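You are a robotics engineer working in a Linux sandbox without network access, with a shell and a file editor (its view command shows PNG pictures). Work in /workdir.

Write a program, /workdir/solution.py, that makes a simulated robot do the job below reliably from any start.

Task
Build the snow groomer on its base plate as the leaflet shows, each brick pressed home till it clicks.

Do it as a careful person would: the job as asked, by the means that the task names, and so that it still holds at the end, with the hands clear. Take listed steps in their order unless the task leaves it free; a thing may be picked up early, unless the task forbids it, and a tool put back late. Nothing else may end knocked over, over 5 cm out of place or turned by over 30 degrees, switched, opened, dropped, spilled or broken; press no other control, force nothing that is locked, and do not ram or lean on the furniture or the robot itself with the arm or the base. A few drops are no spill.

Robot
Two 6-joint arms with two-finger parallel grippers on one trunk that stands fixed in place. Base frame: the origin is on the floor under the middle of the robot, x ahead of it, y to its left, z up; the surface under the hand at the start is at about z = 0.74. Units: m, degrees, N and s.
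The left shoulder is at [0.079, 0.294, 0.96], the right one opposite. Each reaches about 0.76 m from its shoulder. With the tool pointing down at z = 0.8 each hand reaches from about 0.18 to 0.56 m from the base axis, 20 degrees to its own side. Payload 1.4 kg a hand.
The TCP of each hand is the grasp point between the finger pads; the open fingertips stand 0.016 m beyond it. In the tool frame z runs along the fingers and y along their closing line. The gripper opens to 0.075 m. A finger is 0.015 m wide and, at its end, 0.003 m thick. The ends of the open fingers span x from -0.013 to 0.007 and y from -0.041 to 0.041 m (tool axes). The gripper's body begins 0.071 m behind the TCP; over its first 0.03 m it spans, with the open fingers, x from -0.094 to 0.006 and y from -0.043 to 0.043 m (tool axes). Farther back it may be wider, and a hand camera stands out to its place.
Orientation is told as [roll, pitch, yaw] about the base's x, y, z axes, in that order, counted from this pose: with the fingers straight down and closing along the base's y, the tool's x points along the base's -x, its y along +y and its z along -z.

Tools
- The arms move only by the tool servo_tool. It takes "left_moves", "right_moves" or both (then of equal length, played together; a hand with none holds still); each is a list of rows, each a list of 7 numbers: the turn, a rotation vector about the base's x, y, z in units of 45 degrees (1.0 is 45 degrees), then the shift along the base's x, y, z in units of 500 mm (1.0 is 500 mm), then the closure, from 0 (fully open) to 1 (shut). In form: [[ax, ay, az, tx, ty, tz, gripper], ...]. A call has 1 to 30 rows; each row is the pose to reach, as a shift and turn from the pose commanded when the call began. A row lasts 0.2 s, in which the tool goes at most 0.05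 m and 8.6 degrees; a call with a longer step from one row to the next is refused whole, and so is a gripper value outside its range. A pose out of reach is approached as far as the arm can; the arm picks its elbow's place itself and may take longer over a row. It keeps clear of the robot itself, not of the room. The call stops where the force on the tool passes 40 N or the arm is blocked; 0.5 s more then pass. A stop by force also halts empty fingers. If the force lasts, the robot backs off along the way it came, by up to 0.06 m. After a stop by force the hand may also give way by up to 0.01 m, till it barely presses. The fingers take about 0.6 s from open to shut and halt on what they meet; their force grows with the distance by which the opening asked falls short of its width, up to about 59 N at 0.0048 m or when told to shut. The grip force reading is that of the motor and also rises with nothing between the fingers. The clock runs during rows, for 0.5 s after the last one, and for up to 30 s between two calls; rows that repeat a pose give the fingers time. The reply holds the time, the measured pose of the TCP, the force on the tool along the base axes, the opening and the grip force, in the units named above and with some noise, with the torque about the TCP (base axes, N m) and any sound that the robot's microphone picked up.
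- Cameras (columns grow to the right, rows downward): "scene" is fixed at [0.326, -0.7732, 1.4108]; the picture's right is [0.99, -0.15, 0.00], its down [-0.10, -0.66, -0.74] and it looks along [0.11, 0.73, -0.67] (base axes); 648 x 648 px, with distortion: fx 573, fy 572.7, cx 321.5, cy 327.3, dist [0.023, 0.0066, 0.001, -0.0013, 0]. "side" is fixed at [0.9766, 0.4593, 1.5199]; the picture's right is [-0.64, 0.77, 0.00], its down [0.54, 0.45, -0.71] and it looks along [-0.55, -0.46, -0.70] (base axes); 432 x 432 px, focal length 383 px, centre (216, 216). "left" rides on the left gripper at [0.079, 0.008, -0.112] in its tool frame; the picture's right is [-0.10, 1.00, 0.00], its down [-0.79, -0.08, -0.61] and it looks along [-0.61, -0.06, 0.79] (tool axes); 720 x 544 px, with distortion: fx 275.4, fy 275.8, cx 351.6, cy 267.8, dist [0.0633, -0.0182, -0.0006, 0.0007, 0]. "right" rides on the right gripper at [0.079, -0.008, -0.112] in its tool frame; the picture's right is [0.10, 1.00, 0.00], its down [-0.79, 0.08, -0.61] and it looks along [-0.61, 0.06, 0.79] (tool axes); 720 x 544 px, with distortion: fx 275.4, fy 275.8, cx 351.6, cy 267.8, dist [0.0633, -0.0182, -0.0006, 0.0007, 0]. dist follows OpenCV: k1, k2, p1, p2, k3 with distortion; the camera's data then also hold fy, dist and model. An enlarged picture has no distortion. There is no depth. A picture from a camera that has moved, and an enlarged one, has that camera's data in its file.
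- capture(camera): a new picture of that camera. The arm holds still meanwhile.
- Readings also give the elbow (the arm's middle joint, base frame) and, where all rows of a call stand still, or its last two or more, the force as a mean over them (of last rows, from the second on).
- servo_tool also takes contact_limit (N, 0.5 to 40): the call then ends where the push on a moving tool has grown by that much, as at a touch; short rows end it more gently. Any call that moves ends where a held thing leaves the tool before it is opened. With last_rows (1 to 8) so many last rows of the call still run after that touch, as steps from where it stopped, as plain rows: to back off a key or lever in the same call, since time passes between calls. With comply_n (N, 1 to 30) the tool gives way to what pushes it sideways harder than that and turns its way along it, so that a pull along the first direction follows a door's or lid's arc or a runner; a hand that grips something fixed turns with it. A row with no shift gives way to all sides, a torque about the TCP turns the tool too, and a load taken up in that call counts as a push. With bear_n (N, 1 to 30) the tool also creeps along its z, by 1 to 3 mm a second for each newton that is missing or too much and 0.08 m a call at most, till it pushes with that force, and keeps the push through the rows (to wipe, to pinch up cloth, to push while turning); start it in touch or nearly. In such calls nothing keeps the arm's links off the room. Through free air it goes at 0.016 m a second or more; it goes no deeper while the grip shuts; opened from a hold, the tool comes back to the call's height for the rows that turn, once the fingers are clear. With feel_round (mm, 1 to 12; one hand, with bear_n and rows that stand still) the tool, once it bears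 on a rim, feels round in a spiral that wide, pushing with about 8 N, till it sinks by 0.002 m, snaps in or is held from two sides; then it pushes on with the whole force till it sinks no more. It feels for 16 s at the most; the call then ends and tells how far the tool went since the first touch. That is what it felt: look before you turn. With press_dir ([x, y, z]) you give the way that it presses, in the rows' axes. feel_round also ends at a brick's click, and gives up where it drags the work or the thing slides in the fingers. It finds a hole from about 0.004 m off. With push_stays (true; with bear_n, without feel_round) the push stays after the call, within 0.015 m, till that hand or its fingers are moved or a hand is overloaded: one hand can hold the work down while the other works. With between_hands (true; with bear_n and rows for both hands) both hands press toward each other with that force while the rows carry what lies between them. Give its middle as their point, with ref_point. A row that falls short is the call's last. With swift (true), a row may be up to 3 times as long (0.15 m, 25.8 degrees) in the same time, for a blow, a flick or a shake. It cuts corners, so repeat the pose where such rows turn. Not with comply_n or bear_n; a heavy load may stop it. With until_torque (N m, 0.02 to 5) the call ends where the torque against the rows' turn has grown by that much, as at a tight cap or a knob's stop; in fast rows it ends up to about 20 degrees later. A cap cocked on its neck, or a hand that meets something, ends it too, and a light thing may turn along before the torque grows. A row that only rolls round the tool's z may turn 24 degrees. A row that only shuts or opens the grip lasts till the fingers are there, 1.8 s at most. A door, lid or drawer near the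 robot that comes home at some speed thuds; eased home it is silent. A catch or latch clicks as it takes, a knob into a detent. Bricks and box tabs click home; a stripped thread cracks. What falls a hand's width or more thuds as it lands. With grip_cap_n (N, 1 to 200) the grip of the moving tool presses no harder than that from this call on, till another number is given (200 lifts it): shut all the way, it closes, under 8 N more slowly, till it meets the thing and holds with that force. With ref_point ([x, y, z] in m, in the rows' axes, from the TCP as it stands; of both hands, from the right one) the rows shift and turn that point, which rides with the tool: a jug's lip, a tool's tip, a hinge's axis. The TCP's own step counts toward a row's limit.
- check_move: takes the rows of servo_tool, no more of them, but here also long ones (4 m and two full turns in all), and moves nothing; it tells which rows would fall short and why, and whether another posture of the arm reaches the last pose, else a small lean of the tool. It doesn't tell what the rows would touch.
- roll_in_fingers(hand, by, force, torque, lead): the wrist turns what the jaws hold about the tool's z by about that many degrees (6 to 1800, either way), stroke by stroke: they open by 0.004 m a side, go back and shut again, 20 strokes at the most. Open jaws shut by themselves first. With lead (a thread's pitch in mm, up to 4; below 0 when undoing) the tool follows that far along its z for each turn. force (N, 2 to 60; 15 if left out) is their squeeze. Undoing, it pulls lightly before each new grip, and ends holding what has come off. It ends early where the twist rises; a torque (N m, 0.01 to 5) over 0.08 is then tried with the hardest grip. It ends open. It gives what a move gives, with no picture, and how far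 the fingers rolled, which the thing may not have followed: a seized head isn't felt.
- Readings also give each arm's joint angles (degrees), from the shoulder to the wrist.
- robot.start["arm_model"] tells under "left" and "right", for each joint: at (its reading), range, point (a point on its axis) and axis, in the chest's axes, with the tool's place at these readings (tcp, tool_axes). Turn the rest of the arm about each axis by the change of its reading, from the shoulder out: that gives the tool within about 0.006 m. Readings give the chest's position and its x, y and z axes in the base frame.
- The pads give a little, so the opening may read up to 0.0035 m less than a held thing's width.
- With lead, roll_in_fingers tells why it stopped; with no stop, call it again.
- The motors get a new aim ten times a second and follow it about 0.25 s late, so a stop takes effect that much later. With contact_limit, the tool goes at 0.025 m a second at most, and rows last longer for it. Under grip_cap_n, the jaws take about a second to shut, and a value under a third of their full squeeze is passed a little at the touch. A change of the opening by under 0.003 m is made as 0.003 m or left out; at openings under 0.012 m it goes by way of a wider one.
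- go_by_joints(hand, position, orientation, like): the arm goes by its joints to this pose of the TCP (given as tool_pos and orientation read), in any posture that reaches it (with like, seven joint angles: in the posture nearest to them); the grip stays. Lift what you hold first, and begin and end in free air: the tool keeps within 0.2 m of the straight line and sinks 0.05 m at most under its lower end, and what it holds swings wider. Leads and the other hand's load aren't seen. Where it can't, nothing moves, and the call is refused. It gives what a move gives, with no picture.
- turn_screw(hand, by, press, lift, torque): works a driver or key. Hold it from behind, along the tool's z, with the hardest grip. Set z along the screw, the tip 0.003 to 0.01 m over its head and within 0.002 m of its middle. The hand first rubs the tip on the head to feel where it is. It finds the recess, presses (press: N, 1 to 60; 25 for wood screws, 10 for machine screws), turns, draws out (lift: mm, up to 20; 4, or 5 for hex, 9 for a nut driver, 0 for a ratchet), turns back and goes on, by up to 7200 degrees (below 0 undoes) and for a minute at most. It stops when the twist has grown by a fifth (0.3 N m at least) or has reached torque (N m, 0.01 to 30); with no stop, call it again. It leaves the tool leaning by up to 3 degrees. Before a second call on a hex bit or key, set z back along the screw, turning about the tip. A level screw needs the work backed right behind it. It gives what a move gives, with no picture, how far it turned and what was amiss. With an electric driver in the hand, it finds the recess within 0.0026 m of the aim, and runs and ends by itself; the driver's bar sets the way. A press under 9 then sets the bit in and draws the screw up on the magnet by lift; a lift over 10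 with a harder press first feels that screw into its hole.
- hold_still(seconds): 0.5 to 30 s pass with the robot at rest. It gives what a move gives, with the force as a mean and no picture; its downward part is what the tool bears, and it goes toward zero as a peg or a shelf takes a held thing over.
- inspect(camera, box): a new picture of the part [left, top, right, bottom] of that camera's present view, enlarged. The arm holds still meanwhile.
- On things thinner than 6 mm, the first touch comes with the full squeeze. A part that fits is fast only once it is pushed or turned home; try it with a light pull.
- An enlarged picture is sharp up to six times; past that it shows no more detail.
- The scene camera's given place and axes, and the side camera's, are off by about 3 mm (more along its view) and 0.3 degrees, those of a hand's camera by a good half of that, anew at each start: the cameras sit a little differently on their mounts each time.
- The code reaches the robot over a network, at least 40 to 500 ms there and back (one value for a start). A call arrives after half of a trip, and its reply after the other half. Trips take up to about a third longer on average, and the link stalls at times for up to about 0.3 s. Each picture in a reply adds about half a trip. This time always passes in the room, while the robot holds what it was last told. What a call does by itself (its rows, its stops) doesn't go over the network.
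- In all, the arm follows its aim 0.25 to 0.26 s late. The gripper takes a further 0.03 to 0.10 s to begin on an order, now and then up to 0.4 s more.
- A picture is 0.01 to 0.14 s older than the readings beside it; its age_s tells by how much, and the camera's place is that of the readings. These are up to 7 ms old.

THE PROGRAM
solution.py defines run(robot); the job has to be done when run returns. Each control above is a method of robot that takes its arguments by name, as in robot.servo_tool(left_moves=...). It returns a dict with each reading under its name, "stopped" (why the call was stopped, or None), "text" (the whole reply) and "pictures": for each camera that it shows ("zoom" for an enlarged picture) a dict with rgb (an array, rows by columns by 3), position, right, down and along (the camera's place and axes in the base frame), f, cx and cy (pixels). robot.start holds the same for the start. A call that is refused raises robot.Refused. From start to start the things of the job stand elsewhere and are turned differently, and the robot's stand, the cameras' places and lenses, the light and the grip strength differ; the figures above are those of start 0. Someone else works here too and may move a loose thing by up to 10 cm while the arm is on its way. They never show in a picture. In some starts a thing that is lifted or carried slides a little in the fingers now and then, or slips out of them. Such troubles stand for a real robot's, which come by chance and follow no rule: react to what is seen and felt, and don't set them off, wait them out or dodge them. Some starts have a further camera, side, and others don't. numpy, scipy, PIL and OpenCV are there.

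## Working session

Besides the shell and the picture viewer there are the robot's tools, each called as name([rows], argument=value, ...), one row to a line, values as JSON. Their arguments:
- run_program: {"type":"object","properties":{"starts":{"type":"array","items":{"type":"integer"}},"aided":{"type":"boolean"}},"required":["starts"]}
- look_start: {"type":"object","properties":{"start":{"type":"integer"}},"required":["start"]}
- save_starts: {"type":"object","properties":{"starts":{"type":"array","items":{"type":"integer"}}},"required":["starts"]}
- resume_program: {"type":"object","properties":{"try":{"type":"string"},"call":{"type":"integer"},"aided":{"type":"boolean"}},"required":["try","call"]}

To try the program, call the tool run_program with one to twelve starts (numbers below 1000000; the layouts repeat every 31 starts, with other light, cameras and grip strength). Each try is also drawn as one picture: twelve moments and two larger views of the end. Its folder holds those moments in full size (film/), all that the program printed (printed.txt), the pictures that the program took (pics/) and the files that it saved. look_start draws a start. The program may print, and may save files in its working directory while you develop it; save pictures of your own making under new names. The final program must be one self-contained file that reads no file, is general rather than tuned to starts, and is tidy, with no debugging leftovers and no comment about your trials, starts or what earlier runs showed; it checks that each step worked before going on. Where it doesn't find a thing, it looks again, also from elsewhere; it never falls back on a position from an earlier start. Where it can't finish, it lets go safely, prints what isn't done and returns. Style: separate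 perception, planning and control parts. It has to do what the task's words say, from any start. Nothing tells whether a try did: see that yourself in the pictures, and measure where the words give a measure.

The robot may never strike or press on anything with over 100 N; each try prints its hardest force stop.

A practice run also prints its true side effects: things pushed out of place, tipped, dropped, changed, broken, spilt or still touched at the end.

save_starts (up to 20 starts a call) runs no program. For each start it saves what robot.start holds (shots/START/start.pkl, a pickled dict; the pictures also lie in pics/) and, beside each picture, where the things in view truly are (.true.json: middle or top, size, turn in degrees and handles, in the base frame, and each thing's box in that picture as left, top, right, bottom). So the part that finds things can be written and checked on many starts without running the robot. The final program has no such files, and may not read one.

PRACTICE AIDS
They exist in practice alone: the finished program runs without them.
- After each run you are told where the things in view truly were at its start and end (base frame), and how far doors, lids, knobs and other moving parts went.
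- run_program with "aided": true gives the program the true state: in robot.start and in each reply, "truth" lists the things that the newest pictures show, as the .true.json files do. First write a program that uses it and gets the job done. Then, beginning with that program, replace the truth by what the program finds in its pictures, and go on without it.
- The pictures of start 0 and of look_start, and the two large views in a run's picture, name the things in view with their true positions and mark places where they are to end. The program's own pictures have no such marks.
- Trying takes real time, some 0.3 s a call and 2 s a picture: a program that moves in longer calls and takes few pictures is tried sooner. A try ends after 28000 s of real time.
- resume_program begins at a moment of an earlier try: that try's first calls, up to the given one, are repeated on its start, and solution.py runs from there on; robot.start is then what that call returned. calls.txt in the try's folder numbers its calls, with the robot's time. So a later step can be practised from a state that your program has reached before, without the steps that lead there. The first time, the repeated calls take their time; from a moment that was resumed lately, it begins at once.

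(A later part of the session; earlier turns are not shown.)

```bash
cd /workdir && cat src/h_arm.py src/j_job.py
```

```text
# ======================================================================================
# Control: moving and looking with one arm
# ======================================================================================

class Mishap(Exception):
    """A step went wrong; what the world no longer knows has been struck from it."""


class OutOfReach(Mishap):
    """A closer look has shown that the step can't be taken as planned."""


class Link:
    """Passes calls to the robot and keeps its newest readings."""

    def __init__(self, robot):
        self.robot, self.readings = robot, dict(robot.start)
        self.clicks = self.pops = 0     # a brick clicks as it goes home and pops if it comes loose again

    @property
    def bricks_home(self):
        return self.clicks - self.pops

    def call(self, name, **arguments):
        try:
            reply = getattr(self.robot, name)(**arguments)
        except self.robot.Refused as refusal:
            raise Mishap(f"the robot refused a call: {refusal}") from None
        self.readings.update(reply)
        heard = str(reply.get("heard", ""))
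        self.clicks += heard.count("click")
        self.pops += heard.count("pop")
        return reply


def cut_short(reply):
    return bool(reply["stopped"]) or "out of reach" in reply["text"]


def zoom_box(view, points, least, most_zoom=5.5):
    """A box of the view's proportions round these points, no smaller than `least` pixels across."""
    pixels = view.project(points).clip(0, view.size)
    low, high = pixels.min(0), pixels.max(0)
    share = np.clip(max(((high - low) / view.size).max(), least / view.size[0]), 1 / most_zoom, 1)
    half = view.size * share / 2
    middle = np.clip((low + high) / 2, half, view.size - half)
    return [int(round(edge)) for edge in np.r_[middle - half, middle + half]]


class Camera:
    def __init__(self, link, name):
        self.link, self.name = link, name
        self.lens = View(link.readings["pictures"][name])

    def look(self, points=None, least=0):
        """A new picture, enlarged round the points if any are given."""
        if points is None:
            return View(self.link.call("capture", camera=self.name)["pictures"][self.name])
        box = zoom_box(self.lens, points, least)
        return View(self.link.call("inspect", camera=self.name, box=box)["pictures"]["zoom"])


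class Arm(Camera):
    """One arm and its camera. Poses given to it and told by it are true ones, as far as its errors are known."""

    ROW_SHIFT, ROW_TURN = 0.04, np.radians(7.5)
    STIFFNESS = np.array([300, 300, 200, 12, 12, 12])       # of the joints' motors, N m to a radian

    def __init__(self, link, name):
        super().__init__(link, name)
        kinematics = Kinematics(link.readings["arm_model"][name], np.array(link.readings["chest position"]))
        self.read = self.reported               # the newest pose told by a reply or a picture
        self.command = self.read                # what that would be if nothing held the hand up
        self.skew, self.views = np.eye(4), 0    # by how much the pictures differ from the replies
        self.model = ArmModel(kinematics, inv(self.read) @ self.lens.told)
        self.closure = 0.0

    def __repr__(self):
        return self.name + " hand"

    def reading(self, what):
        return self.link.readings[f"{self.name}_{what}"]

    @property
    def reported(self):
        rotation = Rotation.from_euler("xyz", self.reading("orientation"), degrees=True).as_matrix()
        return frame(self.reading("tool_pos"), rotation @ TOOL_DOWN)

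    @property
    def q(self):
        return np.radians(self.reading("joint angles"))[self.model.kinematics.used]

    @property
    def opening(self):
        return float(self.reading("opening"))

    @property
    def force(self):
        return np.array(self.reading("contact_force"))

    @property
    def pose(self):
        return self.model.correction(self.q) @ self.read

    @property
    def aimed(self):
        """The true pose that the hand would have if nothing held it up."""
        return self.model.correction(self.q) @ self.command

    def as_read(self, pose):
        """What the readings will tell when the hand truly has this pose."""
        q = self.model.joints(pose)
        return inv(self.model.correction(self.q if np.isnan(q).any() else q)) @ pose

    def exerting(self, force, torque):
        """The command with which the soft motors push down with that force and turn with that torque about the TCP."""
        kinematics, q = self.model.kinematics, self.q
        give = kinematics.torques(q, np.r_[-force * UP, torque]) / self.STIFFNESS
        return displaced(self.read, displacement(kinematics.forward(q), kinematics.forward(q + give)))

    def exerted(self):
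        """The command that accounts for the force and the torque that are read."""
        return self.exerting(max(self.force[2], 0), -np.array(self.reading("wrist_torque")))

    def pushing(self, force, point):
        """The command with which the hand pushes straight down through a point."""
        return self.exerting(force, np.cross(point - self.pose[:3, 3], -force * UP))

    def play(self, commands, **options):
        """Sends a list of commands as the rows of one call. Where the robot changes the last, the load tells it."""
        steps = [displacement(self.command, command) for command in commands]
        rows = [[*np.degrees(step[3:]) / 45, *step[:3] / 0.5, self.closure] for step in steps]
        reply = self.link.call("servo_tool", **{self.name + "_moves": np.array(rows).tolist()}, **options)
        self.read = self.reported @ self.skew
        self.command = self.exerted() if cut_short(reply) or "bear_n" in options else commands[-1]
        return reply

    def rows_through(self, commands, row_shift, least=1):
        rows, start = [], self.command
        for goal in commands:
            distance, angle = gap(start, goal)
            count = int(np.ceil(max(distance / row_shift, angle / self.ROW_TURN, least)))
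            rows += [between(start, goal, k / count) for k in range(1, count + 1)]
            start = goal
        return rows

    def steer(self, *goals, row_shift=ROW_SHIFT, **options):
        """Takes the command through the poses in straight lines; ends early where a call is cut short."""
        rows = self.rows_through([self.as_read(goal) for goal in goals], row_shift)
        for first in range(0, len(rows), 30):
            reply = self.play(rows[first:first + 30], **options)
            if cut_short(reply):
                break
        return reply

    def move(self, *goals, **options):
        """Steers from free air, where the command counts as being where the hand is."""
        self.command = self.read
        return self.steer(*goals, **options)

    def lean(self, command):
        """Changes the push on what the hand rests on, and waits for the force to be read."""
        return self.play(self.rows_through([command], self.ROW_SHIFT, 4) + [command] * 2)

    def press(self, force, point):
        """Makes up what is missing of that force, straight down through a point."""
        more = displacement(self.pushing(max(self.force[2], 0), point), self.pushing(force, point))
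        return self.lean(displaced(self.command, more))

    def shift_push(self, force, point):
        """Takes a firm push from where the torque shows it to be to another point."""
        return self.lean(displaced(self.command, displacement(self.exerted(), self.pushing(force, point))))

    def bear(self, force, rows):
        """Creeps down, for so many rows, till it pushes with that force."""
        return self.play([self.command] * rows, bear_n=force, press_dir=(-UP).tolist())

    def set_opening(self, opening):
        """The opening that the next rows will ask for."""
        self.closure = float(np.clip(1 - opening / OPEN, 0, 1))

    def grip(self, opening):
        self.set_opening(opening)
        return self.play([self.command])

    def placed(self, view):
        """Puts a view of this hand's camera where it truly was."""
        view.tool = self.model.correction(view.q) @ view.read
        view.pose, view.leeway = view.tool @ self.model.true_mount, self.model.leeway
        return view

    def mounted(self, view):
        """Places a new view and marks what the hand hides in it."""
        mount = self.model.true_mount
        view.q, view.read = self.q, view.told @ inv(self.model.mount)
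        self.read, self.views = view.read, self.views + 1
        self.skew = between(self.skew, inv(self.reported) @ view.read, 1 / self.views)
        self.placed(view)
        view.blockers = [hull_planes(apply(inv(mount), block)) for block in hand_blocks(self.opening, 0.001)]
        view.hand_mask = np.any([silhouette(view, apply(view.tool, block))
                                 for block in hand_blocks(self.opening, 0.004)], axis=0)
        return view

    def look(self, points=None, least=0):
        self.lens.pose = self.pose @ self.model.true_mount
        return self.mounted(super().look(points, least))


# ======================================================================================
# The job
# ======================================================================================

class Job:
    PATIENCE = 16       # mishaps before it gives up

    def __init__(self, robot):
        link = Link(robot)
        self.world = World()
        self.hands = [Hand(link, name, self.world) for name in ("right", "left")]
        self.fixed = [Camera(link, name) for name in ("scene", "side") if name in robot.start["pictures"]]
        self.planner = Planner([hand.model for hand in self.hands], self.world)
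        self.active = self.hands[0]
        self.given_up = 0       # clicks that are missing in spite of pressing
        self.pops_seen = 0      # pops that have been seen to
        self.steps = collections.Counter()      # by the number of bricks that were built when they were taken

    def use(self, hand):
        """Gives the table to one hand, or to none."""
        for other in self.hands:
            if other is not hand:
                other.park()
        self.active = hand or self.active
        return hand

    def calibrate(self):
        """Each hand looks at the plate from several postures, which tells where it truly is for given readings."""
        world, sightings = self.world, []

        def sight(hand, pose, wides):
            hand.go(pose, 0.06)
            wides.append(hand.look())
            found = find_plate(hand, wides[-1], world)
            if found:
                plate, view = found
                sightings.append(Sighting(hand.model, view.q, view.read, inv(view.pose) @ plate))
                world.plate = calibrate(sightings)
                world.table = world.plate[2, 3]
            return found

        views = [camera.lens for camera in self.fixed]
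        for hand in self.hands:
            self.use(hand)
            wides, inward = [], -np.sign(hand.model.base[1])
            if not any(sight(hand, stance(hand.model, inward * azimuth, radius, 0.3, 25), wides)
                       for azimuth, radius in ((0, 0.22), (20, 0.3), (35, 0.36), (-15, 0.36))):
                raise Mishap(f"the {hand} finds no base plate")
            for pose in calibration_poses(hand.model, world.plate, 5):
                sight(hand, pose, wides)
            hand.model.tips = find_fingertips(wides, hand.model.mount, hand.opening)
            world.plate = calibrate(sightings)
            hand.model.leeway = np.array([0.03, 0.03, 0.01, 0.02, 0.02, 0.2])
            self.look_round(hand, stance(hand.model, 0, 0.22, 0.32, 22), own_side=True)
            views += map(hand.placed, wides)
        if scatter(sightings, world.plate) > 0.005:
            raise Mishap("the sightings of the base plate don't agree")
        return views

    def compare_shades(self, views):
        """Glare and shadows mislead in any one view, so black, grey and white are told apart over many."""
        for view in views:
            for brick, shade in shades_in(view, self.world.lookalikes(), self.world.table).items():
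                brick.shades.append(shade)
        self.world.name_by_shade()

    def look_round(self, camera, pose=None, own_side=False):
        """Brings the world up to date with what one camera sees."""
        world = self.world
        self.use(None if pose is None else camera)
        if pose is not None:
            camera.go(pose, 0.04)
        wide = camera.look()
        colours = Colours(wide, world.table)
        world.mat.add(wide, colours, world.table)
        if world.plate_lost:
            found = find_plate(camera, wide, world)
            if not found:
                return
            world.plate, world.plate_lost, self.planner.site = world.level(found[0]), False, None
        world.loose[:] = [brick for brick in world.loose if not is_gone(wide, colours, brick.shape, brick.pose)]
        finds = find_bricks(camera, wide, colours, world, lambda spot: not own_side or spot[1] * camera.model.base[1] > -0.005)
        world.add(finds)

    def take_stock(self):
        """Looks from one place after another till the plate and all bricks that are still needed are found."""
        hands = sorted(self.hands, key=lambda hand: hand is not self.active)
        places = [(hand, stance(hand.model, 0, 0.22, 0.32, 22)) for hand in hands] + [(camera, None) for camera in self.fixed]
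        places += [(hand, stance(hand.model, -np.sign(hand.model.base[1]) * azimuth, radius, height, tilt))
                   for radius, height, tilt in ((0.38, 0.24, 35), (0.24, 0.18, 5), (0.48, 0.16, 40))
                   for hand in hands for azimuth in (25, -5, -30)]
        for camera, pose in places:
            self.look_round(camera, pose)
            if not self.world.plate_lost and not self.world.missing():
                return

    def face(self, point):
        """Takes the nearer hand to where it has a close view of that point."""
        hand = min(self.hands, key=lambda hand: np.linalg.norm(point[:2] - hand.model.base))
        x, y = point[:2] - hand.model.base
        radius = np.hypot(x, y)
        tilt = np.interp(radius, (0.42, 0.6), (0, 40))
        self.use(hand).set_opening(OPEN)
        hand.go(stance(hand.model, np.degrees(np.arctan2(y, x)), np.clip(radius - 0.05 - 0.00175 * tilt, 0.2, 0.58), 0.11, tilt))
        return hand

    def seek_dropped(self):
        """Looks for a brick that got away near where it last was."""
        world = self.world
        brick = world.dropped.pop()
        hand = self.face(brick.pose[:3, 3])
        for reach in (0.04, 0.1):
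            view = hand.look(brick.pose[:3, 3] + box_points((-reach, -reach, -0.04), (reach, reach, 0)), 200)
            for find in find_strays(view, brick.shape, brick.pose, world):
                if world.bears(brick.shape, find.pose):
                    world.place(brick, find.pose)
                    world.loose.append(brick)
                    return

    def hand_for(self, hold):
        return self.use(next(hand for hand in self.hands if hand.model is hold.arm))

    def carry_out(self, step):
        hand = self.hand_for(step.hold)
        if step.brick is None:
            hand.drag(step.hold.grasp, step.goal)
            return
        hand.pick(step.brick, step.hold.grasp)
        if step.seat:
            Insertion(hand, step.seat, step.goal).run()
        else:
            self.put(hand, step.goal)

    def put(self, hand, goal):
        try:
            hand.put(goal)
        except Mishap:
            if hand.load:
                self.planner.bad_spots = np.r_[self.planner.bad_spots, [goal[:3, 3]]]
            raise

    def set_aside(self, hand):
        load = hand.load
        grasp = replace(load.grasp, pose=inv(load.held), approach=inv(load.held))
        load.brick.pose = shifted(load.brick.pose, (hand.pose - load.brick.pose)[:3, 3] * [1, 1, 0])
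        step = self.planner.set_aside(load.brick, Hold(0, hand.model, grasp))
        if not step:
            raise Mishap(f"there is no room for the {load.brick.shape}")
        self.put(self.use(hand), step.goal)

    def press_home(self, allowed):
        """Presses on the newest brick, and on the others if it may be one of them, till only so many clicks are missing."""
        built, link = self.world.built, self.active.link
        any_of_them = link.pops > self.pops_seen or allowed < self.given_up
        for seat in built[::-1] if any_of_them else built[-1:]:
            for hold in self.planner.tamps(seat)[:5 if seat is built[-1] else 2]:
                if self.active.unclicked > allowed:
                    self.hand_for(hold).tamp(hold.grasp)
            if self.active.unclicked > self.given_up and seat is built[-1]:
                self.active.check_seat(seat)
        self.given_up, self.pops_seen = max(self.active.unclicked, 0), link.pops

    def look_closer(self):
        """Makes sure of where the bricks for the next seat are; from afar they may seem out of reach."""
        for brick in [b for b in self.world.loose if b.shape is self.world.to_build()[0].shape]:
            self.face(brick.pose[:3, 3]).locate_brick(brick, brick.pose, 0.02)

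    def recover(self, doubt):
        """Frees the hands and makes sure of where things are."""
        world = self.world
        if world.plate_lost:
            self.take_stock()
        for hand in self.hands:
            if hand.load:
                self.set_aside(hand)
        while world.dropped:
            self.seek_dropped()
        if doubt or any(seat.shape in world.missing() for seat in world.to_build()[:1]):
            self.take_stock()

    def plan(self):
        step = self.planner.next_step()
        if step is None:
            self.look_closer()
            step = self.planner.next_step()
        if step is None:
            self.world.loose[:] = [brick for brick in self.world.loose if not brick.astray]
        return step

    def build(self):
        world, doubt, mishaps, dead_ends = self.world, False, 0, 0
        world.disturbed = True
        while self.steps[len(world.built)] < self.PATIENCE + 8:
            self.steps[len(world.built)] += 1
            step = None
            try:
                self.recover(doubt)
                doubt = False
                self.given_up = min(self.given_up, max(self.active.unclicked, 0))
                allowed = self.given_up if world.to_build() else 0
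                if self.active.unclicked > allowed:
                    self.press_home(allowed)
                if not world.to_build():
                    return
                step = self.plan()
                dead_ends = dead_ends + 1 if step is None else 0
                if step is None:
                    raise Mishap("no way on is seen")
                self.carry_out(step)
            except Mishap as mishap:
                print(mishap)
                doubt, mishaps = not isinstance(mishap, OutOfReach), mishaps + 1
                if step:
                    self.planner.shun(step)
                if mishaps > self.PATIENCE or dead_ends > 1:
                    return

    def prepare(self):
        for _ in range(3):
            try:
                views = self.calibrate()
                if self.world.missing():
                    self.take_stock()
                self.compare_shades(views)
                return True
            except Mishap as mishap:
                print(mishap)
        return False

    def finish(self):
        """Frees the hands, takes them away and tells what isn't done."""
        for hand in self.hands:
            try:
                if hand.load:
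                    hand.lower(raised(hand.pose, self.world.table - (hand.pose @ hand.load.held)[2, 3]), 0)
                    hand.put_down()
                hand.park()
            except Mishap as mishap:
                print(mishap)
        for seat in self.world.to_build():
            print(f"not done: the {seat.shape} of step {seat.step}")
        if self.active.unclicked > 0:
            print(f"not done: {self.active.unclicked} of the bricks on the plate didn't click")

    def run(self):
        if self.prepare():
            self.build()
        self.finish()


def run(robot):
    Job(robot).run()
```

```bash
cd /workdir && sed -n 1,290p src/i_work.py
```

```text
# ======================================================================================
# Control: taking, setting down and pressing home
# ======================================================================================

FIRM, HARD, HARDEST = (18, 30), (36,), (46,)    # steps of a push, N; the robot's own limit cuts the last one short


def step_against(miss):
    """The step that makes up for a miss across the arm. A small one wouldn't get through the play of the joints."""
    return -np.sign(miss) * max(0.85 * abs(miss), 0.0006) * (abs(miss) > 0.00035)


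@dataclass
class Load:
    brick: Brick
    grasp: Grasp
    seeming: np.ndarray     # the brick's pose in the tool's frame as pictures show it
    score: float = 1.0
    seen: bool = True
    amends: np.ndarray = 0.0    # the shift from there to where a touch has shown it to be

    @property
    def held(self):
        return shifted(self.seeming, self.amends)


class Hand(Arm):
    """An arm with its skills. Each looks before it acts, checks the outcome and raises Mishap if that is wrong."""

    FADING = (0, 0.5, 1, 1)

    def __init__(self, link, name, world):
        super().__init__(link, name)
        self.world, self.load, self.parked = world, None, False

    def hold(self, load):
        self.load, self.world.in_hand = load, load and load.brick

    def mounted(self, view):
        view = super().mounted(view)
        if self.load:
            view.hand_mask |= covered(view, [(self.load.brick.shape, view.tool @ self.load.held)], 0.003)
        return view

    # ---- getting about

    def checked(self, reply):
        if self.load and ("left the tool" in reply["text"] or self.opening < self.load.grasp.width - 0.006):
            brick = self.load.brick
            brick.pose = self.pose @ self.load.held
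            self.world.dropped.append(brick)
            self.hold(None)
            raise Mishap(f"the {brick.shape} slipped out of the {self}")
        return reply

    def go(self, goal, over=0.012):
        """Goes up, across and down to the goal, clear of all known things."""
        points = hand_points(0.03, OPEN)
        if self.load:
            shape = self.load.brick.shape
            points = np.r_[points, apply(self.load.held, np.r_[footing(shape), shape.outline])]
        self.parked = False
        poses = route(self.model, self.pose, goal, points, self.world, over)
        if self.checked(self.move(*poses, row_shift=0.026 if self.load else self.ROW_SHIFT))["stopped"]:
            raise Mishap(f"the {self} was stopped on its way")

    def park(self):
        if not self.parked:
            self.go(stance(self.model, 25 * np.sign(self.model.base[1]), 0.24, 0.26, 15), 0.04)
            self.parked = True

    def rise(self, height):
        """Goes straight up. What is left of a push takes up part of the way, so it goes on till it is there."""
        goal = within_reach(self.model, raised(self.pose, height))
        for _ in range(5):
            self.checked(self.move(goal, row_shift=0.015))
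            if (goal - self.pose)[2, 3] < 0.003:
                break

    def ease(self, point):
        """Takes a push through that point off, down to a light touch."""
        for _ in range(3):
            self.checked(self.lean(self.pushing(3, point)))
            if self.force[2] < 7:
                break

    def lower(self, goal, short):
        """Goes down to the goal gently; tells whether something held it up by more than `short`."""
        for limit in (10, 18):
            if not self.checked(self.move(goal, row_shift=0.005, contact_limit=limit))["stopped"] or self.force[2] > 6:
                break
        return (self.pose - goal)[2, 3] > short

    # ---- taking

    def aim(self, pose, grasp, locate):
        """Hovers over a thing till a look confirms where it is; returns its pose as this hand sees it."""
        over = 0.016 if grasp.touch else 0.028
        self.set_opening(grasp.opening)
        self.go(raised(pose @ grasp.approach, over + 0.008))
        for span in (0.016, 0.005, 0.004):
            pose = locate(pose, span)
            if reach_margin(self.model, pose @ grasp.approach) < 0.5:
                raise OutOfReach(f"the {self} doesn't reach far enough")
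            hover = raised(pose @ grasp.approach, over)
            if span < 0.01 and np.linalg.norm((hover - self.pose)[:2, 3]) < 0.003:
                break
            self.move(hover)
        return pose

    def straddle(self, pose, grasp, locate):
        """Sets the fingertips down on the face beside two rows of studs; returns the thing's pose then.

        They push only once the studs are between them, since a push on its rim would tip a brick over."""
        rest, over = pose, STUD_HEIGHT + 0.003
        self.move(raised(pose @ grasp.approach, over), row_shift=0.005)
        for _ in range(14):
            pose = locate(slid(rest, pose), 0.004)
            target = slid(rest, pose) @ grasp.approach
            miss, height = (self.pose - target)[:3, 3], (self.pose - pose @ grasp.approach)[2, 3]
            down = (target - self.aimed)[2, 3]
            if height < 0.0031 and abs(miss @ target[:3, 1]) < 0.0025 and np.linalg.norm(miss[:2]) < 0.0035:
                if grasp.width > PITCH:
                    self.grip(grasp.width + 0.001)
                self.steer(raised(self.aimed, down - 0.0025), row_shift=0.002)
                return slid(rest, pose)
            if height < STUD_HEIGHT + 0.0006:
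                self.steer(raised(self.aimed, down + over + 0.001), row_shift=0.004)
            elif abs(miss @ target[:3, 1]) > 0.0011 or np.linalg.norm(miss[:2]) > 0.0022:
                self.move(shifted(raised(target, over), miss * [0.1, 0.1, 0]), row_shift=0.004)
            else:
                self.move(raised(self.pose, 0.0008 - miss[2]), row_shift=0.003)
        self.rise(0.03)
        raise Mishap(f"the {self} doesn't get its fingertips down beside the studs")

    def take(self, pose, grasp, locate):
        """Shuts the fingers on a thing that `locate` finds near this pose; returns its pose in the tool's frame."""
        pose = self.aim(pose, grasp, locate)
        if grasp.touch:
            pose = self.straddle(pose, grasp, locate)
        elif self.lower(pose @ grasp.approach, 0.0045):
            self.rise(0.03)
            raise Mishap(f"the {self} touched something on its way down")
        self.grip(0)
        width = self.opening
        if not -0.0042 < width - grasp.width < 0.002:
            self.grip(grasp.opening)
            self.rise(0.035)
            raise Mishap(f"the {self} shut at {width * 1000:.0f} mm instead of {grasp.width * 1000:.0f} mm")
        held = inv(self.pose) @ pose @ grasp.approach @ inv(grasp.pose)
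        held[1, 3] = inv(grasp.pose)[1, 3]
        return held

    def locate_brick(self, brick, pose, span):
        """Looks for a loose brick within `span` of this pose; returns its pose as this hand sees it."""
        world, shape = self.world, brick.shape
        around = box_points((-1, -1, 0), (1, 1, 0), 3) * (span + 0.004)
        view = self.look((apply(pose, shape.outline)[:, None] + around).reshape(-1, 3), 150)
        pose, score = fit_near(view, shape, pose, span, world.things(brick))
        if score < 0.45:
            world.loose.remove(brick)
            raise Mishap(f"the {shape} isn't where it was")
        world.place(brick, pose)
        return pose

    def pick(self, brick, grasp):
        held = self.take(brick.pose, grasp, functools.partial(self.locate_brick, brick))
        self.world.loose.remove(brick)
        self.hold(Load(brick, grasp, held))
        self.rise(0.03)
        self.measure_load()

    def measure_load(self):
        """Measures how the brick sits in the fingers. Only a close view tells its distance well."""
        load = self.load
        view = self.look(apply(self.pose @ load.held, load.brick.shape.outline * 1.3))
        seeming, score = fit_held(view, load.brick.shape, load.seeming, load.score)
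        load.seen = score > 0.35
        if load.seen:
            load.seeming, load.score = seeming, score

    def look_at_load(self, more):
        """A view of the brick in the fingers and of further points; it is measured anew if it has slid."""
        load = self.load
        view = self.look(np.r_[apply(self.pose @ load.held, load.brick.shape.outline * 1.3), more], 150)
        if not (load.seen and sits_as_before(view, load.brick.shape, load.seeming)):
            self.measure_load()
        return view

    # ---- setting down

    def let_go(self, opening, meanwhile=()):
        """Opens, while the command goes through those given, and rises."""
        self.hold(None)
        self.set_opening(opening)
        if self.play(meanwhile or [self.command])["stopped"]:
            self.grip(opening)
        if self.opening < opening - 0.002:
            self.grip(self.opening)         # fingers that strain against studs would lift the plate
        self.rise(0.042)

    def let_go_pushing(self, opening, point):
        """Opens as a firm push fades. With no push on a brick, the least strain in the arm would prise it off."""
        for _ in range(2):
            if self.force[2] > 19:
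                self.checked(self.press(12, point))
        free = raised(self.read, 0.00012 * max(self.force[2], 0))
        self.let_go(opening, [between(self.command, free, share) for share in self.FADING])

    def put_down(self):
        load = self.load
        self.checked(self.bear(4, 7))
        falls = load.brick.toppled      # and has to be looked for once it has come to rest
        self.world.place(load.brick, self.pose @ load.held)
        (self.world.dropped if falls else self.world.loose).append(load.brick)
        self.let_go(load.grasp.opening)

    def put(self, goal):
        self.go(raised(goal, 0.03) @ inv(self.load.held))
        self.measure_load()
        if self.lower(goal @ inv(self.load.held), 0.01):
            self.rise(0.03)
            raise Mishap(f"something is in the way of the {self.load.brick.shape}")
        self.put_down()

    # ---- the plate

    def locate_plate(self, guesses, span, view=None, others=()):
        world = self.world
        view = view or self.look(apply(guesses[0], BASE_PLATE.corners * 1.2), 300)
        pose, score = fit_model(view, world.model(), guesses, [*others, *world.bricks()], span)
        world.plate_lost = score < (0.5 if span > 0.004 else 0.35)
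        if world.plate_lost:
            raise Mishap("the base plate isn't where it was")
        world.plate = world.level(pose)
        return pose

    def track_plate(self, pose, span):
        return self.locate_plate([pose], 0.6 * span)

    def drag(self, grasp, goal):
        """Slides the plate over the mat by two rows of its studs."""
        world = self.world
        held = self.take(world.plate, grasp, self.track_plate)
        slack = raised(inv(world.plate) @ self.pose @ held, -0.001)
        reply = self.steer(*(plate_path(world.plate, goal, 9)[1:] @ slack @ inv(held)), row_shift=0.012)
        world.plate = world.level(self.pose @ held)
        self.ease(self.pose[:3, 3])
        self.let_go(grasp.opening)
        self.locate_plate([world.plate], 0.008)
        if reply["stopped"]:
            raise Mishap("the base plate didn't slide all the way")

    # ---- the model

    @property
    def unclicked(self):
        return len(self.world.built) - self.link.bricks_home

    def tamp(self, poke):
        """Presses on the model's studs with the fingertips, harder and harder, till no click is missing."""
        target = self.aim(self.world.plate, poke, self.track_plate) @ poke.pose
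        self.move(raised(target, -0.004), row_shift=0.005)
        tips = apply(self.pose, PAD)
        spot = tips[tips[:, 2] < tips[:, 2].min() + 0.002].mean(0)
        for force in FIRM + HARD + HARDEST:
            if self.unclicked > 0 and gap(self.pose, target)[0] < 0.008 + 0.0003 * self.force[2]:
                self.press(force, spot)
        self.ease(spot)
        self.rise(0.04)

    def check_seat(self, seat):
        """Looks at the model. A brick that hasn't clicked and plainly isn't in its seat counts as loose again."""
        world = self.world
        self.grip(OPEN)
        view = self.look(apply(world.plate, BASE_PLATE.corners * 1.2), 300)
        plate = self.locate_plate([world.plate], 0.009, view)
        others = [(shape, plate @ pose) for shape, pose in world.model(seat)] + world.bricks()
        pose = elsewhere(view, seat.shape, plate @ seat.pose, others)
        if pose is not None:
            world.built.remove(seat)
            world.dropped.append(Brick(seat.shape, pose))
            raise Mishap(f"the {seat.shape} isn't in its seat")


class Insertion:
    """Brings the brick in a hand over its place, lines it up by sight and presses it onto the studs."""
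```

```bash
cd /workdir && sed -n 291,550p src/i_work.py; cat dev/trace.py dev/test_plan.py dev/cases.py
```

```text
    HOVER = STUD_HEIGHT + 0.003
    NEAR, WIDE = 0.003, 0.009       # how far from where it is thought to be the plate is looked for
    TOUCH = 2.0                     # N; under a harder push the brick drags the plate instead of sliding on it
    PAST = 0.0009                   # how far past its place a stroke takes the brick
    AIMS = np.array([0, 0, 0, 6, -6, 0, 10, -10, 0]) / 10000      # how far beside its place, rub by rub
    LANDINGS, LOOKS = 2, 8

    def __init__(self, hand, seat, place):
        self.hand, self.world, self.seat, self.place = hand, hand.world, seat, place
        self.load, self.plate = hand.load, hand.world.plate
        self.rest = self.plate @ place      # the place as it showed while nothing touched the model
        self.touching, self.home_before, self.clicks_before = False, hand.link.bricks_home, hand.link.clicks
        self.side = 1                       # whether the brick is being rubbed out or in

    @property
    def clicked(self):
        return self.hand.link.bricks_home > self.home_before

    @property
    def brick(self):
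        return self.hand.pose @ self.load.held

    @property
    def target(self):
        """The place as it is with the plate flat on the mat, though the brick may be rocking or lifting that."""
        return slid(self.rest, self.plate @ self.place)

    def tool_for(self, shift):
        """The tool's pose with the brick shifted so from its place, in the plate's axes."""
        return self.plate @ shifted(self.place, shift) @ inv(self.load.held)

    def measure(self, span=NEAR):
        """Looks at brick and plate in one picture; returns the brick's pose from its place."""
        reach, rim = (0.045, BASE_PLATE.half) if span == self.NEAR else (0.2, BASE_PLATE.half + 0.02)
        around = (self.place[:2, 3] + box_points((-reach, -reach), (reach, reach))).clip(-rim, rim)
        view = self.hand.look_at_load(apply(self.plate, np.c_[around, [THIN] * len(around)]))
        if not self.load.seen:
            raise Mishap(f"the {self.seat.shape} doesn't show in the {self.hand} as it should")
        brick, guesses = view.tool @ self.load.held, [self.plate]
        if self.touching:       # the arm bends under a push, and the plate may have gone along with the brick
            bent = (inv(self.plate @ self.place) @ brick)[2, 3] - STUD_HEIGHT
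            guesses += [raised(self.plate, bent)] * bool(abs(bent) > 0.0015) + [raised(brick, -0.002) @ inv(self.place)]
        self.plate = self.hand.locate_plate(guesses, span, view, [(self.seat.shape, brick)])
        if not self.touching:
            self.rest = self.plate @ self.place
        return inv(self.plate @ self.place) @ brick

    def measure_in_touch(self):
        try:
            return self.measure()
        except Mishap:
            return self.measure(self.WIDE)

    def offset(self, error):
        """How far sideways this pose takes the brick's worst socket from its stud."""
        sockets = self.seat.shape.studs * [1, 1, 0]
        return np.linalg.norm((apply(error, sockets) - sockets)[:, :2], axis=1).max()

    def seems_caught(self, error):
        """Whether the studs' rims seem to have found the sockets, which lets the brick sink a little."""
        return error[2, 3] < 0.0038 and self.offset(error) < 0.001 or error[2, 3] < 0.0044 and self.offset(error) < 0.00045

    def on_studs(self, error):
        return error[2, 3] < 0.0025 and self.offset(error) < 0.001 or error[2, 3] < 0.0034 and self.offset(error) < 0.0006

    def finger_room(self, opening):
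        return spare_room(built_before(self.seat), self.place @ inv(self.load.held), self.load.grasp, opening).min()

    def way_in(self):
        """The shift at which the brick is over its neighbours and clear of their walls."""
        blocks, foot = built_before(self.seat), apply(raised(self.place, self.HOVER), footing(self.seat.shape))
        asides = sorted(box_points((-0.003, -0.003), (0.003, 0.003), 0.0029), key=np.linalg.norm)
        aside = max(asides, key=lambda a: min(blocks.room(foot + np.r_[a, 0]).min().round(4), 0.0028))
        return np.r_[aside, self.HOVER + max(blocks.lift(foot, 0.012), 0)]

    def approach(self):
        hand, shift = self.hand, self.way_in()
        hand.go(self.tool_for(shift + UP * 0.013))
        self.measure(self.WIDE)
        if self.finger_room(self.load.grasp.release) < -0.0015:
            raise Mishap(f"the {self.seat.shape} sits in the fingers so that they would meet the model")
        for _ in range(3):
            if shift[2] > self.HOVER + 0.004:
                hand.checked(hand.move(self.tool_for(shift + UP * 0.004), row_shift=0.006))
                self.measure()
            if not hand.lower(self.tool_for(np.r_[shift[:2], self.HOVER]), 0.0045):
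                return
            hand.rise(0.014)
            self.measure(self.WIDE)
        hand.rise(0.03)
        raise Mishap(f"the {self.seat.shape} touches something on its way in")

    @property
    def axes(self):
        """The ways out from the arm's base, across the arm, and up."""
        out = unit(np.r_[self.brick[:2, 3] - self.hand.model.base, 0])
        return np.array([out, np.cross(UP, out), UP])

    def amiss(self):
        """How far the brick is from its place, along the axes."""
        return self.axes @ (self.brick - self.plate @ self.place)[:3, 3]

    def lead(self):
        """How far the command is ahead of the brick, along the axes."""
        return self.axes @ (self.hand.aimed @ self.load.held - self.brick)[:3, 3]

    def askew(self):
        """The turn that the brick needs, as far as that is worth stirring the wrist."""
        needed = displacement(self.brick, self.target)[3:]
        tilted = np.linalg.norm(needed[:2]) > np.radians(2.0 if self.touching else 1.0)
        return needed * [0.85 * tilted, 0.85 * tilted, self.offset(upright(0, 0, 0, needed[2])) > 0.0003]

    def nudge(self, shift, by=(0, 0, 0), row_shift=0.004):
        """Shifts the command along the axes and turns it about the brick."""
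        hand, held = self.hand, self.load.held
        goal = displaced(hand.aimed @ held, np.r_[shift @ self.axes, by])
        hand.checked(hand.steer(goal @ inv(held), row_shift=row_shift))

    def line_up(self):
        """Lines the brick up just over its studs."""
        for look in range(1, self.LOOKS + 1):
            self.measure()
            if self.hand.model.margin(self.tool_for(0)) < 0:
                raise OutOfReach(f"the {self.hand} doesn't reach the place of the {self.seat.shape}")
            (out, across, height), by = self.amiss(), self.askew()
            if look == self.LOOKS or abs(across) < 0.0006 and abs(out) < 0.002 and not by.any():
                return
            self.nudge([-0.6 * out, step_against(across), 0.5 * (self.HOVER - height)], by)

    def touch_down(self):
        out, _, height = self.amiss()
        self.touching = True
        self.nudge([-0.5 * out, 0, STUD_HEIGHT - height - 0.0018], row_shift=0.0015)

    def gauge(self):
        """Sight tells the distance of the smallest brick poorly, so it is stood on its stud, a little to one side."""
        hand, load, place = self.hand, self.load, self.place
        blocks, tool = built_before(self.seat), place @ inv(load.held)
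        foot = apply(raised(place, STUD_HEIGHT), footing(self.seat.shape))
        points = np.r_[foot, apply(raised(tool, STUD_HEIGHT), hand_points(load.grasp.width, load.grasp.width))]
        asides = [0.003 * way for way in outward(np.arange(12) * np.pi / 6) if abs(way @ tool[:3, 1]) > 0.6]
        self.place = shifted(place, max(asides, key=lambda aside: blocks.room(points + aside + 0.003 * UP).min()))
        self.line_up()
        self.touching, free = True, max(hand.force[2], 0)
        for _ in range(8):
            self.nudge([0, 0, -0.0015], row_shift=0.0015)
            if hand.force[2] > free + 4:
                break
        high = self.measure()[2, 3] - STUD_HEIGHT
        sight = unit((load.held - hand.model.true_mount)[:3, 3])
        if abs(high) < 0.004:
            load.amends = load.amends - sight * high / (hand.pose[:3, :3] @ sight)[2]
        self.place, self.touching = place, False
        hand.rise(0.005)

    def rub(self, aim):
        """Rubs the brick in and out over its place with a light touch, `aim` beside it; ends early if it sinks."""
        aside, by = step_against(self.amiss()[1] - aim), self.askew()
        for _ in range(3):
            out, _, height = self.amiss()
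            if self.side * out > self.PAST or self.side * self.lead()[0] > 0.006:
                self.side = -self.side
            lacking = self.TOUCH - self.hand.force[2]
            down = 0.0004 * lacking + max(height - STUD_HEIGHT - 0.0003, 0) * (lacking > 0)
            stroke = self.side * (self.PAST + 0.0012) - out
            self.nudge(np.clip([stroke, aside, -down], [-0.004, -0.003, -0.0015], [0.004, 0.003, 0.001]), by, 0.0012)
            aside, by = 0, (0, 0, 0)
            if self.amiss()[2] < min(height - 0.0004, 0.0037):
                return

    def push(self, forces):
        for force in forces:
            if not self.clicked:
                self.hand.checked(self.hand.press(force, self.brick[:3, 3]))

    def rock(self):
        """Pushes on each side of the brick in turn, which takes down an edge that still stands up."""
        reach = np.r_[np.minimum(0.65 * self.seat.shape.half, PITCH), 0]
        for side in ([0, 0, 0], [1, 0, 0], [-1, 0, 0], [0, 1, 0], [0, -1, 0]):
            if self.hand.link.clicks == self.clicks_before:
                self.hand.checked(self.hand.shift_push(HARD[0] - 2, apply(self.brick, side * reach)))

    def press_in(self):
        """Presses the brick down where it is; tells whether it went onto its studs."""
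        if abs(self.lead()[0]) > 0.0015:
            self.nudge([-0.8 * self.lead()[0], 0, 0])
        self.push(FIRM)
        if self.clicked or self.on_studs(self.measure_in_touch()):
            self.push(HARD)
            self.rock()
            if self.hand.link.clicks > self.clicks_before or self.measure_in_touch()[2, 3] < 0.0036:
                return True
        self.hand.ease(self.brick[:3, 3])
        self.measure_in_touch()
        return False

    def seek(self):
        """Sets the brick down and rubs till it catches, then presses it in; tells whether that worked."""
        self.touch_down()
        near = 0        # for how many looks running the brick has stayed near its place
        for aim in (None, *self.AIMS):
            if aim is not None:
                self.rub(aim)
            error = self.measure_in_touch()
            near = near + 1 if aim is not None and self.offset(error) < 0.001 else 0
            if self.seems_caught(error) or near > 1:
                if self.press_in():
                    return True
                near = 0
        return False

    def comes_off(self):
        """Lifts the brick a little; tells whether it came off the model. If not, it has lifted that too."""
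        self.hand.rise(0.007)
        self.measure(self.WIDE)
        error = self.measure()
        self.touching = error[2, 3] < 0.0038 and self.offset(error) < 0.002
        return not self.touching

    def press_back(self, forces):
        """Presses down a brick that may be holding the model up."""
        self.nudge(self.axes @ (raised(self.target, 0.002) - self.brick)[:3, 3] - self.lead(), row_shift=0.003)
        self.push(forces)

    def engage(self):
        """Gets the brick's sockets onto the studs and pushes it down; tells whether that worked."""
        for _ in range(self.LANDINGS):
            if len(self.seat.shape.studs) == 1:
                self.gauge()
            self.line_up()
            if self.seek():
                return True
            if not self.comes_off():
                self.press_back(FIRM + HARD)
                return True
        return False

    def run(self):
        hand, grasp = self.hand, self.load.grasp
        self.approach()
        try:
            engaged, sure = self.engage(), True
        except Mishap:
            if not (hand.load and self.touching):
                raise
            engaged, sure = True, False     # it may hold on the studs, and lifting it would lift the plate
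            self.press_back(FIRM)
        if not engaged:
            hand.rise(0.04)
            raise Mishap(f"the {self.seat.shape} doesn't go onto its studs")
        self.world.plate = self.world.level(self.brick @ inv(self.place))
        hand.let_go_pushing(grasp.opening if self.finger_room(grasp.opening) > 0 else grasp.release, self.brick[:3, 3])
        self.world.built.append(self.seat)
        if sure or self.clicked:
            hand.locate_plate([self.world.plate], 0.009)
        else:
            hand.check_seat(self.seat)


# ---- dev-only tracing (appended to the solution in practice builds)
import pickle, time, traceback, resource
TRACE = open('trace.txt', 'w') if __name__ != 'offline' else None
LOG = []
def say(*a):
    print('[%d]' % (len(LOG) - 1), *a, file=TRACE, flush=True)
def fmt(T, n=1): return ' '.join('%.*f' % (n, x) for x in np.r_[T[:3, 3] * 1e3, np.degrees(rotvec(T))])
def tilt_name(g): return '%d/%d%s%s' % (round(np.degrees(np.arcsin(np.clip(-g.pose[2, 0], -1, 1)))), round(g.width * 1e3), 't' * g.touch, 'k' * (not np.allclose(g.pose, g.approach)))
def wrap_method(cls, name, before=None, after=None):
    old = getattr(cls, name) if cls else globals()[name]
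    def new(*a, **k):
        if before: before(*a, **k)
        r = old(*a, **k)
        if after: after(r, *a, **k)
        return r
    if cls: setattr(cls, name, new)
    else: globals()[name] = new
def _strip(r): return {k: ({c: {x: y for x, y in p.items() if x != 'rgb'} for c, p in v.items()} if k == 'pictures' else v) for k, v in r.items()}
def _logged(r, self, name, **a):
    LOG.append((name, a, _strip(r)))
    if len(LOG) % 100 == 0: pickle.dump(LOG, open('log.pkl', 'wb'))
    extra = [x[:110] for x in r['text'].split('\n') if not x.startswith(('left_', 'right_', 'chest', 'time_s', 'right joints', 'left joints', 'taken', 'stops so far', 'stopped in')) and 'has an f, cx' not in x]
    if extra or r['stopped']: say('      ~', {k: v for k, v in a.items() if 'moves' not in k and k != 'press_dir'}, (r['stopped'] or '').split('hand): ')[-1].split('; the comm')[0].replace('the force on the tool changed by as much as was asked', 'contact'), *extra)
wrap_method(Link, '__init__', after=lambda r, self, robot: LOG.append(('start', {}, _strip(robot.start))))
wrap_method(Link, 'call', after=_logged)
wrap_method(Job, 'carry_out', before=lambda self, s: say('STEP', 'drag' if s.brick is None else ('BUILD ' if s.seat else 'relay ') + s.brick.shape.name, [h.name for h in self.hands if h.model is s.hold.arm][0], tilt_name(s.hold.grasp), 'cost %.1f' % s.cost, 'from', np.round((s.brick.pose if s.brick else self.world.plate)[:2, 3], 3), 'to', np.round(s.goal[:2, 3], 3), 't=%.0f' % self.hands[0].link.readings['time_s']))
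wrap_method(None, 'fit_near', after=lambda r, view, shape, pose, span, others: say('   near %.2f' % r[1], fmt(inv(pose) @ r[0])))
wrap_method(None, 'fit_held', after=lambda r, view, shape, held, sure: say('   held %.2f' % r[1], fmt(inv(held) @ r[0])))
_sc = [0]
wrap_method(None, 'fit_model', after=lambda r, view, parts, poses, others=(), span=.006: (_sc.__setitem__(0, r[1]), (span > .004 or r[1] < .6) and say('   model %.2f' % r[1], fmt(inv(poses[0]) @ r[0]))))
wrap_method(Insertion, 'measure', after=lambda r, self, span=0: say('   E' + 'w' * (span > .004) + 't' * bool(self.touching), *(self.amiss() * 1e3).round(1), *np.degrees(rotvec(r)).round(1), '| off %.2f' % (1e3 * self.offset(r)), 'sc %.2f %.2f' % (self.load.score, _sc[0]), 'F', *self.hand.force))
wrap_method(Insertion, 'nudge', after=lambda r, self, shift, by=(0,0,0), row_shift=0: self.touching and say('     n', *(np.array(shift) * 1e3).round(1), *(['by', *np.degrees(by).round(1)] if np.any(by) else []), '->', *(self.amiss() * 1e3).round(1), 'lead', *(self.lead() * 1e3).round(1), 'F %.1f' % self.hand.force[2]))
wrap_method(Insertion, 'rub', before=lambda self, aim: say('   rub aim %.1f T%.1f' % (aim * 1e3, self.TOUCH)))
wrap_method(Insertion, 'touch_down', before=lambda self: say('   LAND', *(self.amiss() * 1e3).round(1), 'T%.1f' % self.TOUCH))
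wrap_method(Arm, 'shift_push', after=lambda r, self, force, point: say('   press 99', 'F', *self.force, 'T', *self.reading('wrist_torque')))
_rng = np.random.default_rng(int(time.time() * 1e3) % 100000)
_fading = Hand.let_go_pushing
def _variant(self, opening, point):
    v = _rng.choice(['now', 'late', 'early'])
    self.FADING = {'now': (0.5, 1, 1), 'late': (0.25, 0.5, 0.75, 1, 1), 'early': (0, 0.5, 1, 1)}[v]
    say('   RELEASE', v, 'F', *self.force)
    _fading(self, opening, point)
Hand.let_go_pushing = _variant
wrap_method(Insertion, 'gauge', before=lambda self: say('   GAUGE'), after=lambda r, self: say('   gauged', *(self.load.amends * 1e3 * np.ones(3)).round(1)))
wrap_method(Hand, 'ease', after=lambda r, self, point: say('   ease', 'F', *self.force, 'T', *self.reading('wrist_torque')))
wrap_method(Hand, 'straddle', after=lambda r, self, pose, grasp, locate: say('   straddled', *((self.pose - r @ grasp.approach)[:3, 3] * 1e3).round(1), 'F', *self.force))
CASES = []
def _keep(kind, view, **k):
    w = _J[0].world
    CASES.append(dict(kind=kind, i=len(LOG) - 1, pose=view.pose, tool=view.tool, blockers=view.blockers, plate=w.plate, table=w.table, built=[LEAFLET.index(s) for s in w.built], loose=[(b.shape.name, b.pose) for b in w.loose], **k))
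_J = []
wrap_method(Job, '__init__', after=lambda r, self, robot: _J.append(self))
wrap_method(Arm, 'press', after=lambda r, self, force, point: say('   press %.0f' % force, 'F', *self.force, 'T', *self.reading('wrist_torque')))
wrap_method(Hand, 'take', after=lambda r, self, pose, grasp, locate: say('   shut %.1f' % (self.opening * 1e3), fmt(inv(grasp.pose) @ inv(r))))
wrap_method(Hand, 'tamp', before=lambda self, poke: say('TAMP', self.name, (poke.pose[:3, 3] * 1e3).round(), tilt_name(poke)), after=lambda r, self, poke: say('   short', self.unclicked))
wrap_method(None, 'elsewhere', after=lambda r, view, shape, pose, others: say('   seat', shape, r is not None and fmt(inv(pose) @ r)))
wrap_method(None, 'scatter', after=lambda r, *a: say('   scatter %.1f' % (r * 1e3)))
wrap_method(None, 'find_strays', after=lambda r, view, shape, last, world: say('STRAY', shape, [('%.2f' % x.score, fmt(inv(last) @ x.pose), world.bears(shape, x.pose)) for x in r[:4]]))
wrap_method(Job, 'finish', after=lambda r, self: say('FINISH built', len(self.world.built), 'home', self.active.link.bricks_home, 't=%.0f' % self.active.link.readings['time_s'], 'plate', fmt(self.world.plate)))
wrap_method(Insertion, 'run', after=lambda r, self: say('   DONE short', len(self.world.built) - self.hand.link.bricks_home, 'q', np.degrees(self.hand.q).round()))
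wrap_method(World, 'add', after=lambda r, self, finds: say('   found', ', '.join('%s %.2f/%.1f' % (f.shape.name.replace(' brick', ''), f.score, f.shade) for f in finds), '| missing', len(self.missing())))
wrap_method(Job, 'calibrate', after=lambda r, self: [say('CAL', h.name, np.degrees(h.model.values[:9]).round(1).tolist(), (h.model.values[9:] * 1e3).round(1).tolist(), 'tips', h.model.tips is not None, 'table %.4f' % self.world.table) for h in self.hands])
wrap_method(Job, 'compare_shades', after=lambda r, self, views: [say('SHADE', b.shape.colour, b.pose[:2, 3].round(2), '%.2f' % np.median(b.shades), *np.sort(b.shades).round(1)) for b in self.world.lookalikes()])
wrap_method(Mishap, '__init__', before=lambda self, *a: say('MISHAP', *a))
wrap_method(None, 'fit_held', after=lambda r, view, shape, held, sure: _keep('held', view, shape=shape.name, held=held, sure=sure, fit=r[0], score=r[1]))
wrap_method(None, 'elsewhere', after=lambda r, view, shape, pose, others: _keep('seat', view, shape=shape.name, at=pose, others=[(s.name, p) for s, p in others], fit=r, mask=np.packbits(view.hand_mask)))
wrap_method(None, 'find_strays', after=lambda r, view, shape, last, world: _keep('stray', view, shape=shape.name, at=last, mask=np.packbits(view.hand_mask)))
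class _Abort(BaseException): pass
def _watch(r, self, name, **a):
    if len(LOG) > 1900: raise _Abort
wrap_method(Link, 'call', after=_watch)
_run = run
def run(robot):
    t = time.process_time()
    try:
        _run(robot)
    except _Abort:
        say('ABORTED')
    except Exception:
        say(traceback.format_exc()); raise
    finally:
        say('END cpu %.0f' % (time.process_time() - t), 'MB', resource.getrusage(0).ru_maxrss // 1000)
        pickle.dump(LOG, open('log.pkl', 'wb'))
        pickle.dump(CASES, open('cases.pkl', 'wb'))
exec(open('/workdir/dev/load.py').read())
import sys,time;sys.path.insert(0,'/workdir/dev');import layouts
def setup(s,seed=0):
    d=layouts.start(s);rng=np.random.default_rng(seed+s);arms=[]
    for n in('left','right'):
        m=ArmModel(Kinematics(d['arm_model'][n],np.array(d['chest position'])),np.eye(4));m.adopt(ArmModel.USUAL+rng.normal(size=18)*ArmModel.SPREAD*.8);m.name=n;arms.append(m)
    w=World()
    for k,p in map(true_pose,layouts.truth(s)):
        if k is BASE_PLATE:w.plate=p
        else:w.loose.append(Brick(k,p))
    for c in d['pictures']:
        if c in('scene','side'):
            v=View(d['pictures'][c]);w.mat.add(v,Colours(v,.74),.74)
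    return arms,w
def tilt(g): return round(np.degrees(np.arcsin(np.clip(-g.pose[2,0],-1,1))))
def draw(w,site=None,k=500):
    im=cv2.cvtColor((np.minimum(w.mat.inset*4000,120)+60*w.mat.seen).astype(np.uint8),cv2.COLOR_GRAY2BGR);im=cv2.resize(im,None,fx=k*Mat.CELL,fy=k*Mat.CELL)
    for s,p in w.things()+([(BASE_PLATE,site)] if site is not None else []):
        P=((apply(p,s.corners)[:,:2]-WORK_AREA[0])*k)[:,::-1].astype(np.int32);cv2.polylines(im,[cv2.convexHull(P)],True,(0,0,255) if p is site else (0,255,255))
    return im[::-1,::-1]
if __name__=='__main__':
  ims=[]
  for s in map(int,sys.argv[1:]):
    arms,w=setup(s);P=Planner(arms,w);out=[];t=time.time();p0=w.plate
    for i in range(70):
        if not w.to_build():break
        st=P.next_step()
        if i==0: ims.append(draw(w,P.site,330));t1=time.time()-t
        if st is None: out.append('STUCK %s'%w.to_build()[0].shape);break
        g=st.hold.grasp;tag='%s%d%s%s'%(st.hold.arm.name[0],tilt(g),'s'*bool(g.width==STUD_PAIR),'k'*(not np.allclose(g.pose,g.approach)))
        if st.brick is None: w.plate=st.goal;out.append('DRAG'+tag)
        elif st.seat: w.loose.remove(st.brick);w.built.append(st.seat);out.append('['+tag.upper()+']')
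        else: st.brick.pose=st.goal;out.append(tag)
    print(s,'t %.0f/%.0f'%(t1,time.time()-t),'n',len(out),'site r %.2f moved %.2f %.0f'%(P.distance(w.plate[:3,3]),gap(p0,w.plate)[0],np.degrees(wrap(gap(p0,w.plate)[1],np.pi))),' '.join(out),flush=True)
  while len(ims)%3:ims.append(ims[0]*0)
  cv2.imwrite('view/a.png',np.vstack([np.hstack(ims[i:i+3]) for i in range(0,len(ims),3)]))
# offline cases: exec after load.py
exec(open('/workdir/dev/logs.py').read())
SH={s.name:s for s in NAMES.values()}
_L={}
def cases(kind,pats=('*',)):
    out=[]
    for p in pats:
        for f in sorted(glob.glob('/workdir/data/cases_%s.pkl'%p)): out+=[c for c in pickle.load(open(f,'rb')) if c['kind']==kind]
        for f in sorted(glob.glob('/workdir/runs/%s/cases.pkl'%p)): out+=[dict(c,run=f.split('/')[-2]) for c in pickle.load(open(f,'rb')) if c['kind']==kind]
    return out
def view_of(c):
    if c['run'] not in _L: _L[c['run']]=load_log('/workdir/runs/'+c['run'])
    load_log.run='/workdir/runs/'+c['run'];L=_L[c['run']];i=c['i']
    v=View(list(with_pics(L,i)['pictures'].values())[0]);v.pose,v.tool,v.blockers=c['pose'],c['tool'],c['blockers']
    if 'mask' in c: v.hand_mask=np.unpackbits(c['mask'])[:v.valid.size].reshape(v.valid.shape)>0
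    return v
def world_of(c):
    w=World();w.plate,w.table=c['plate'],c['table'];w.built=[LEAFLET[i] for i in c['built']];w.loose=[Brick(SH[n],p) for n,p in c['loose']];return w
def sheet(ims,n=3,size=(480,363)):
    ims=[cv2.resize(i,size,interpolation=cv2.INTER_AREA) for i in ims]
    while len(ims)%n: ims.append(0*ims[0])
    cv2.imwrite('/tmp/m.png',np.vstack([np.hstack(ims[i:i+n]) for i in range(0,len(ims),n)]))
```

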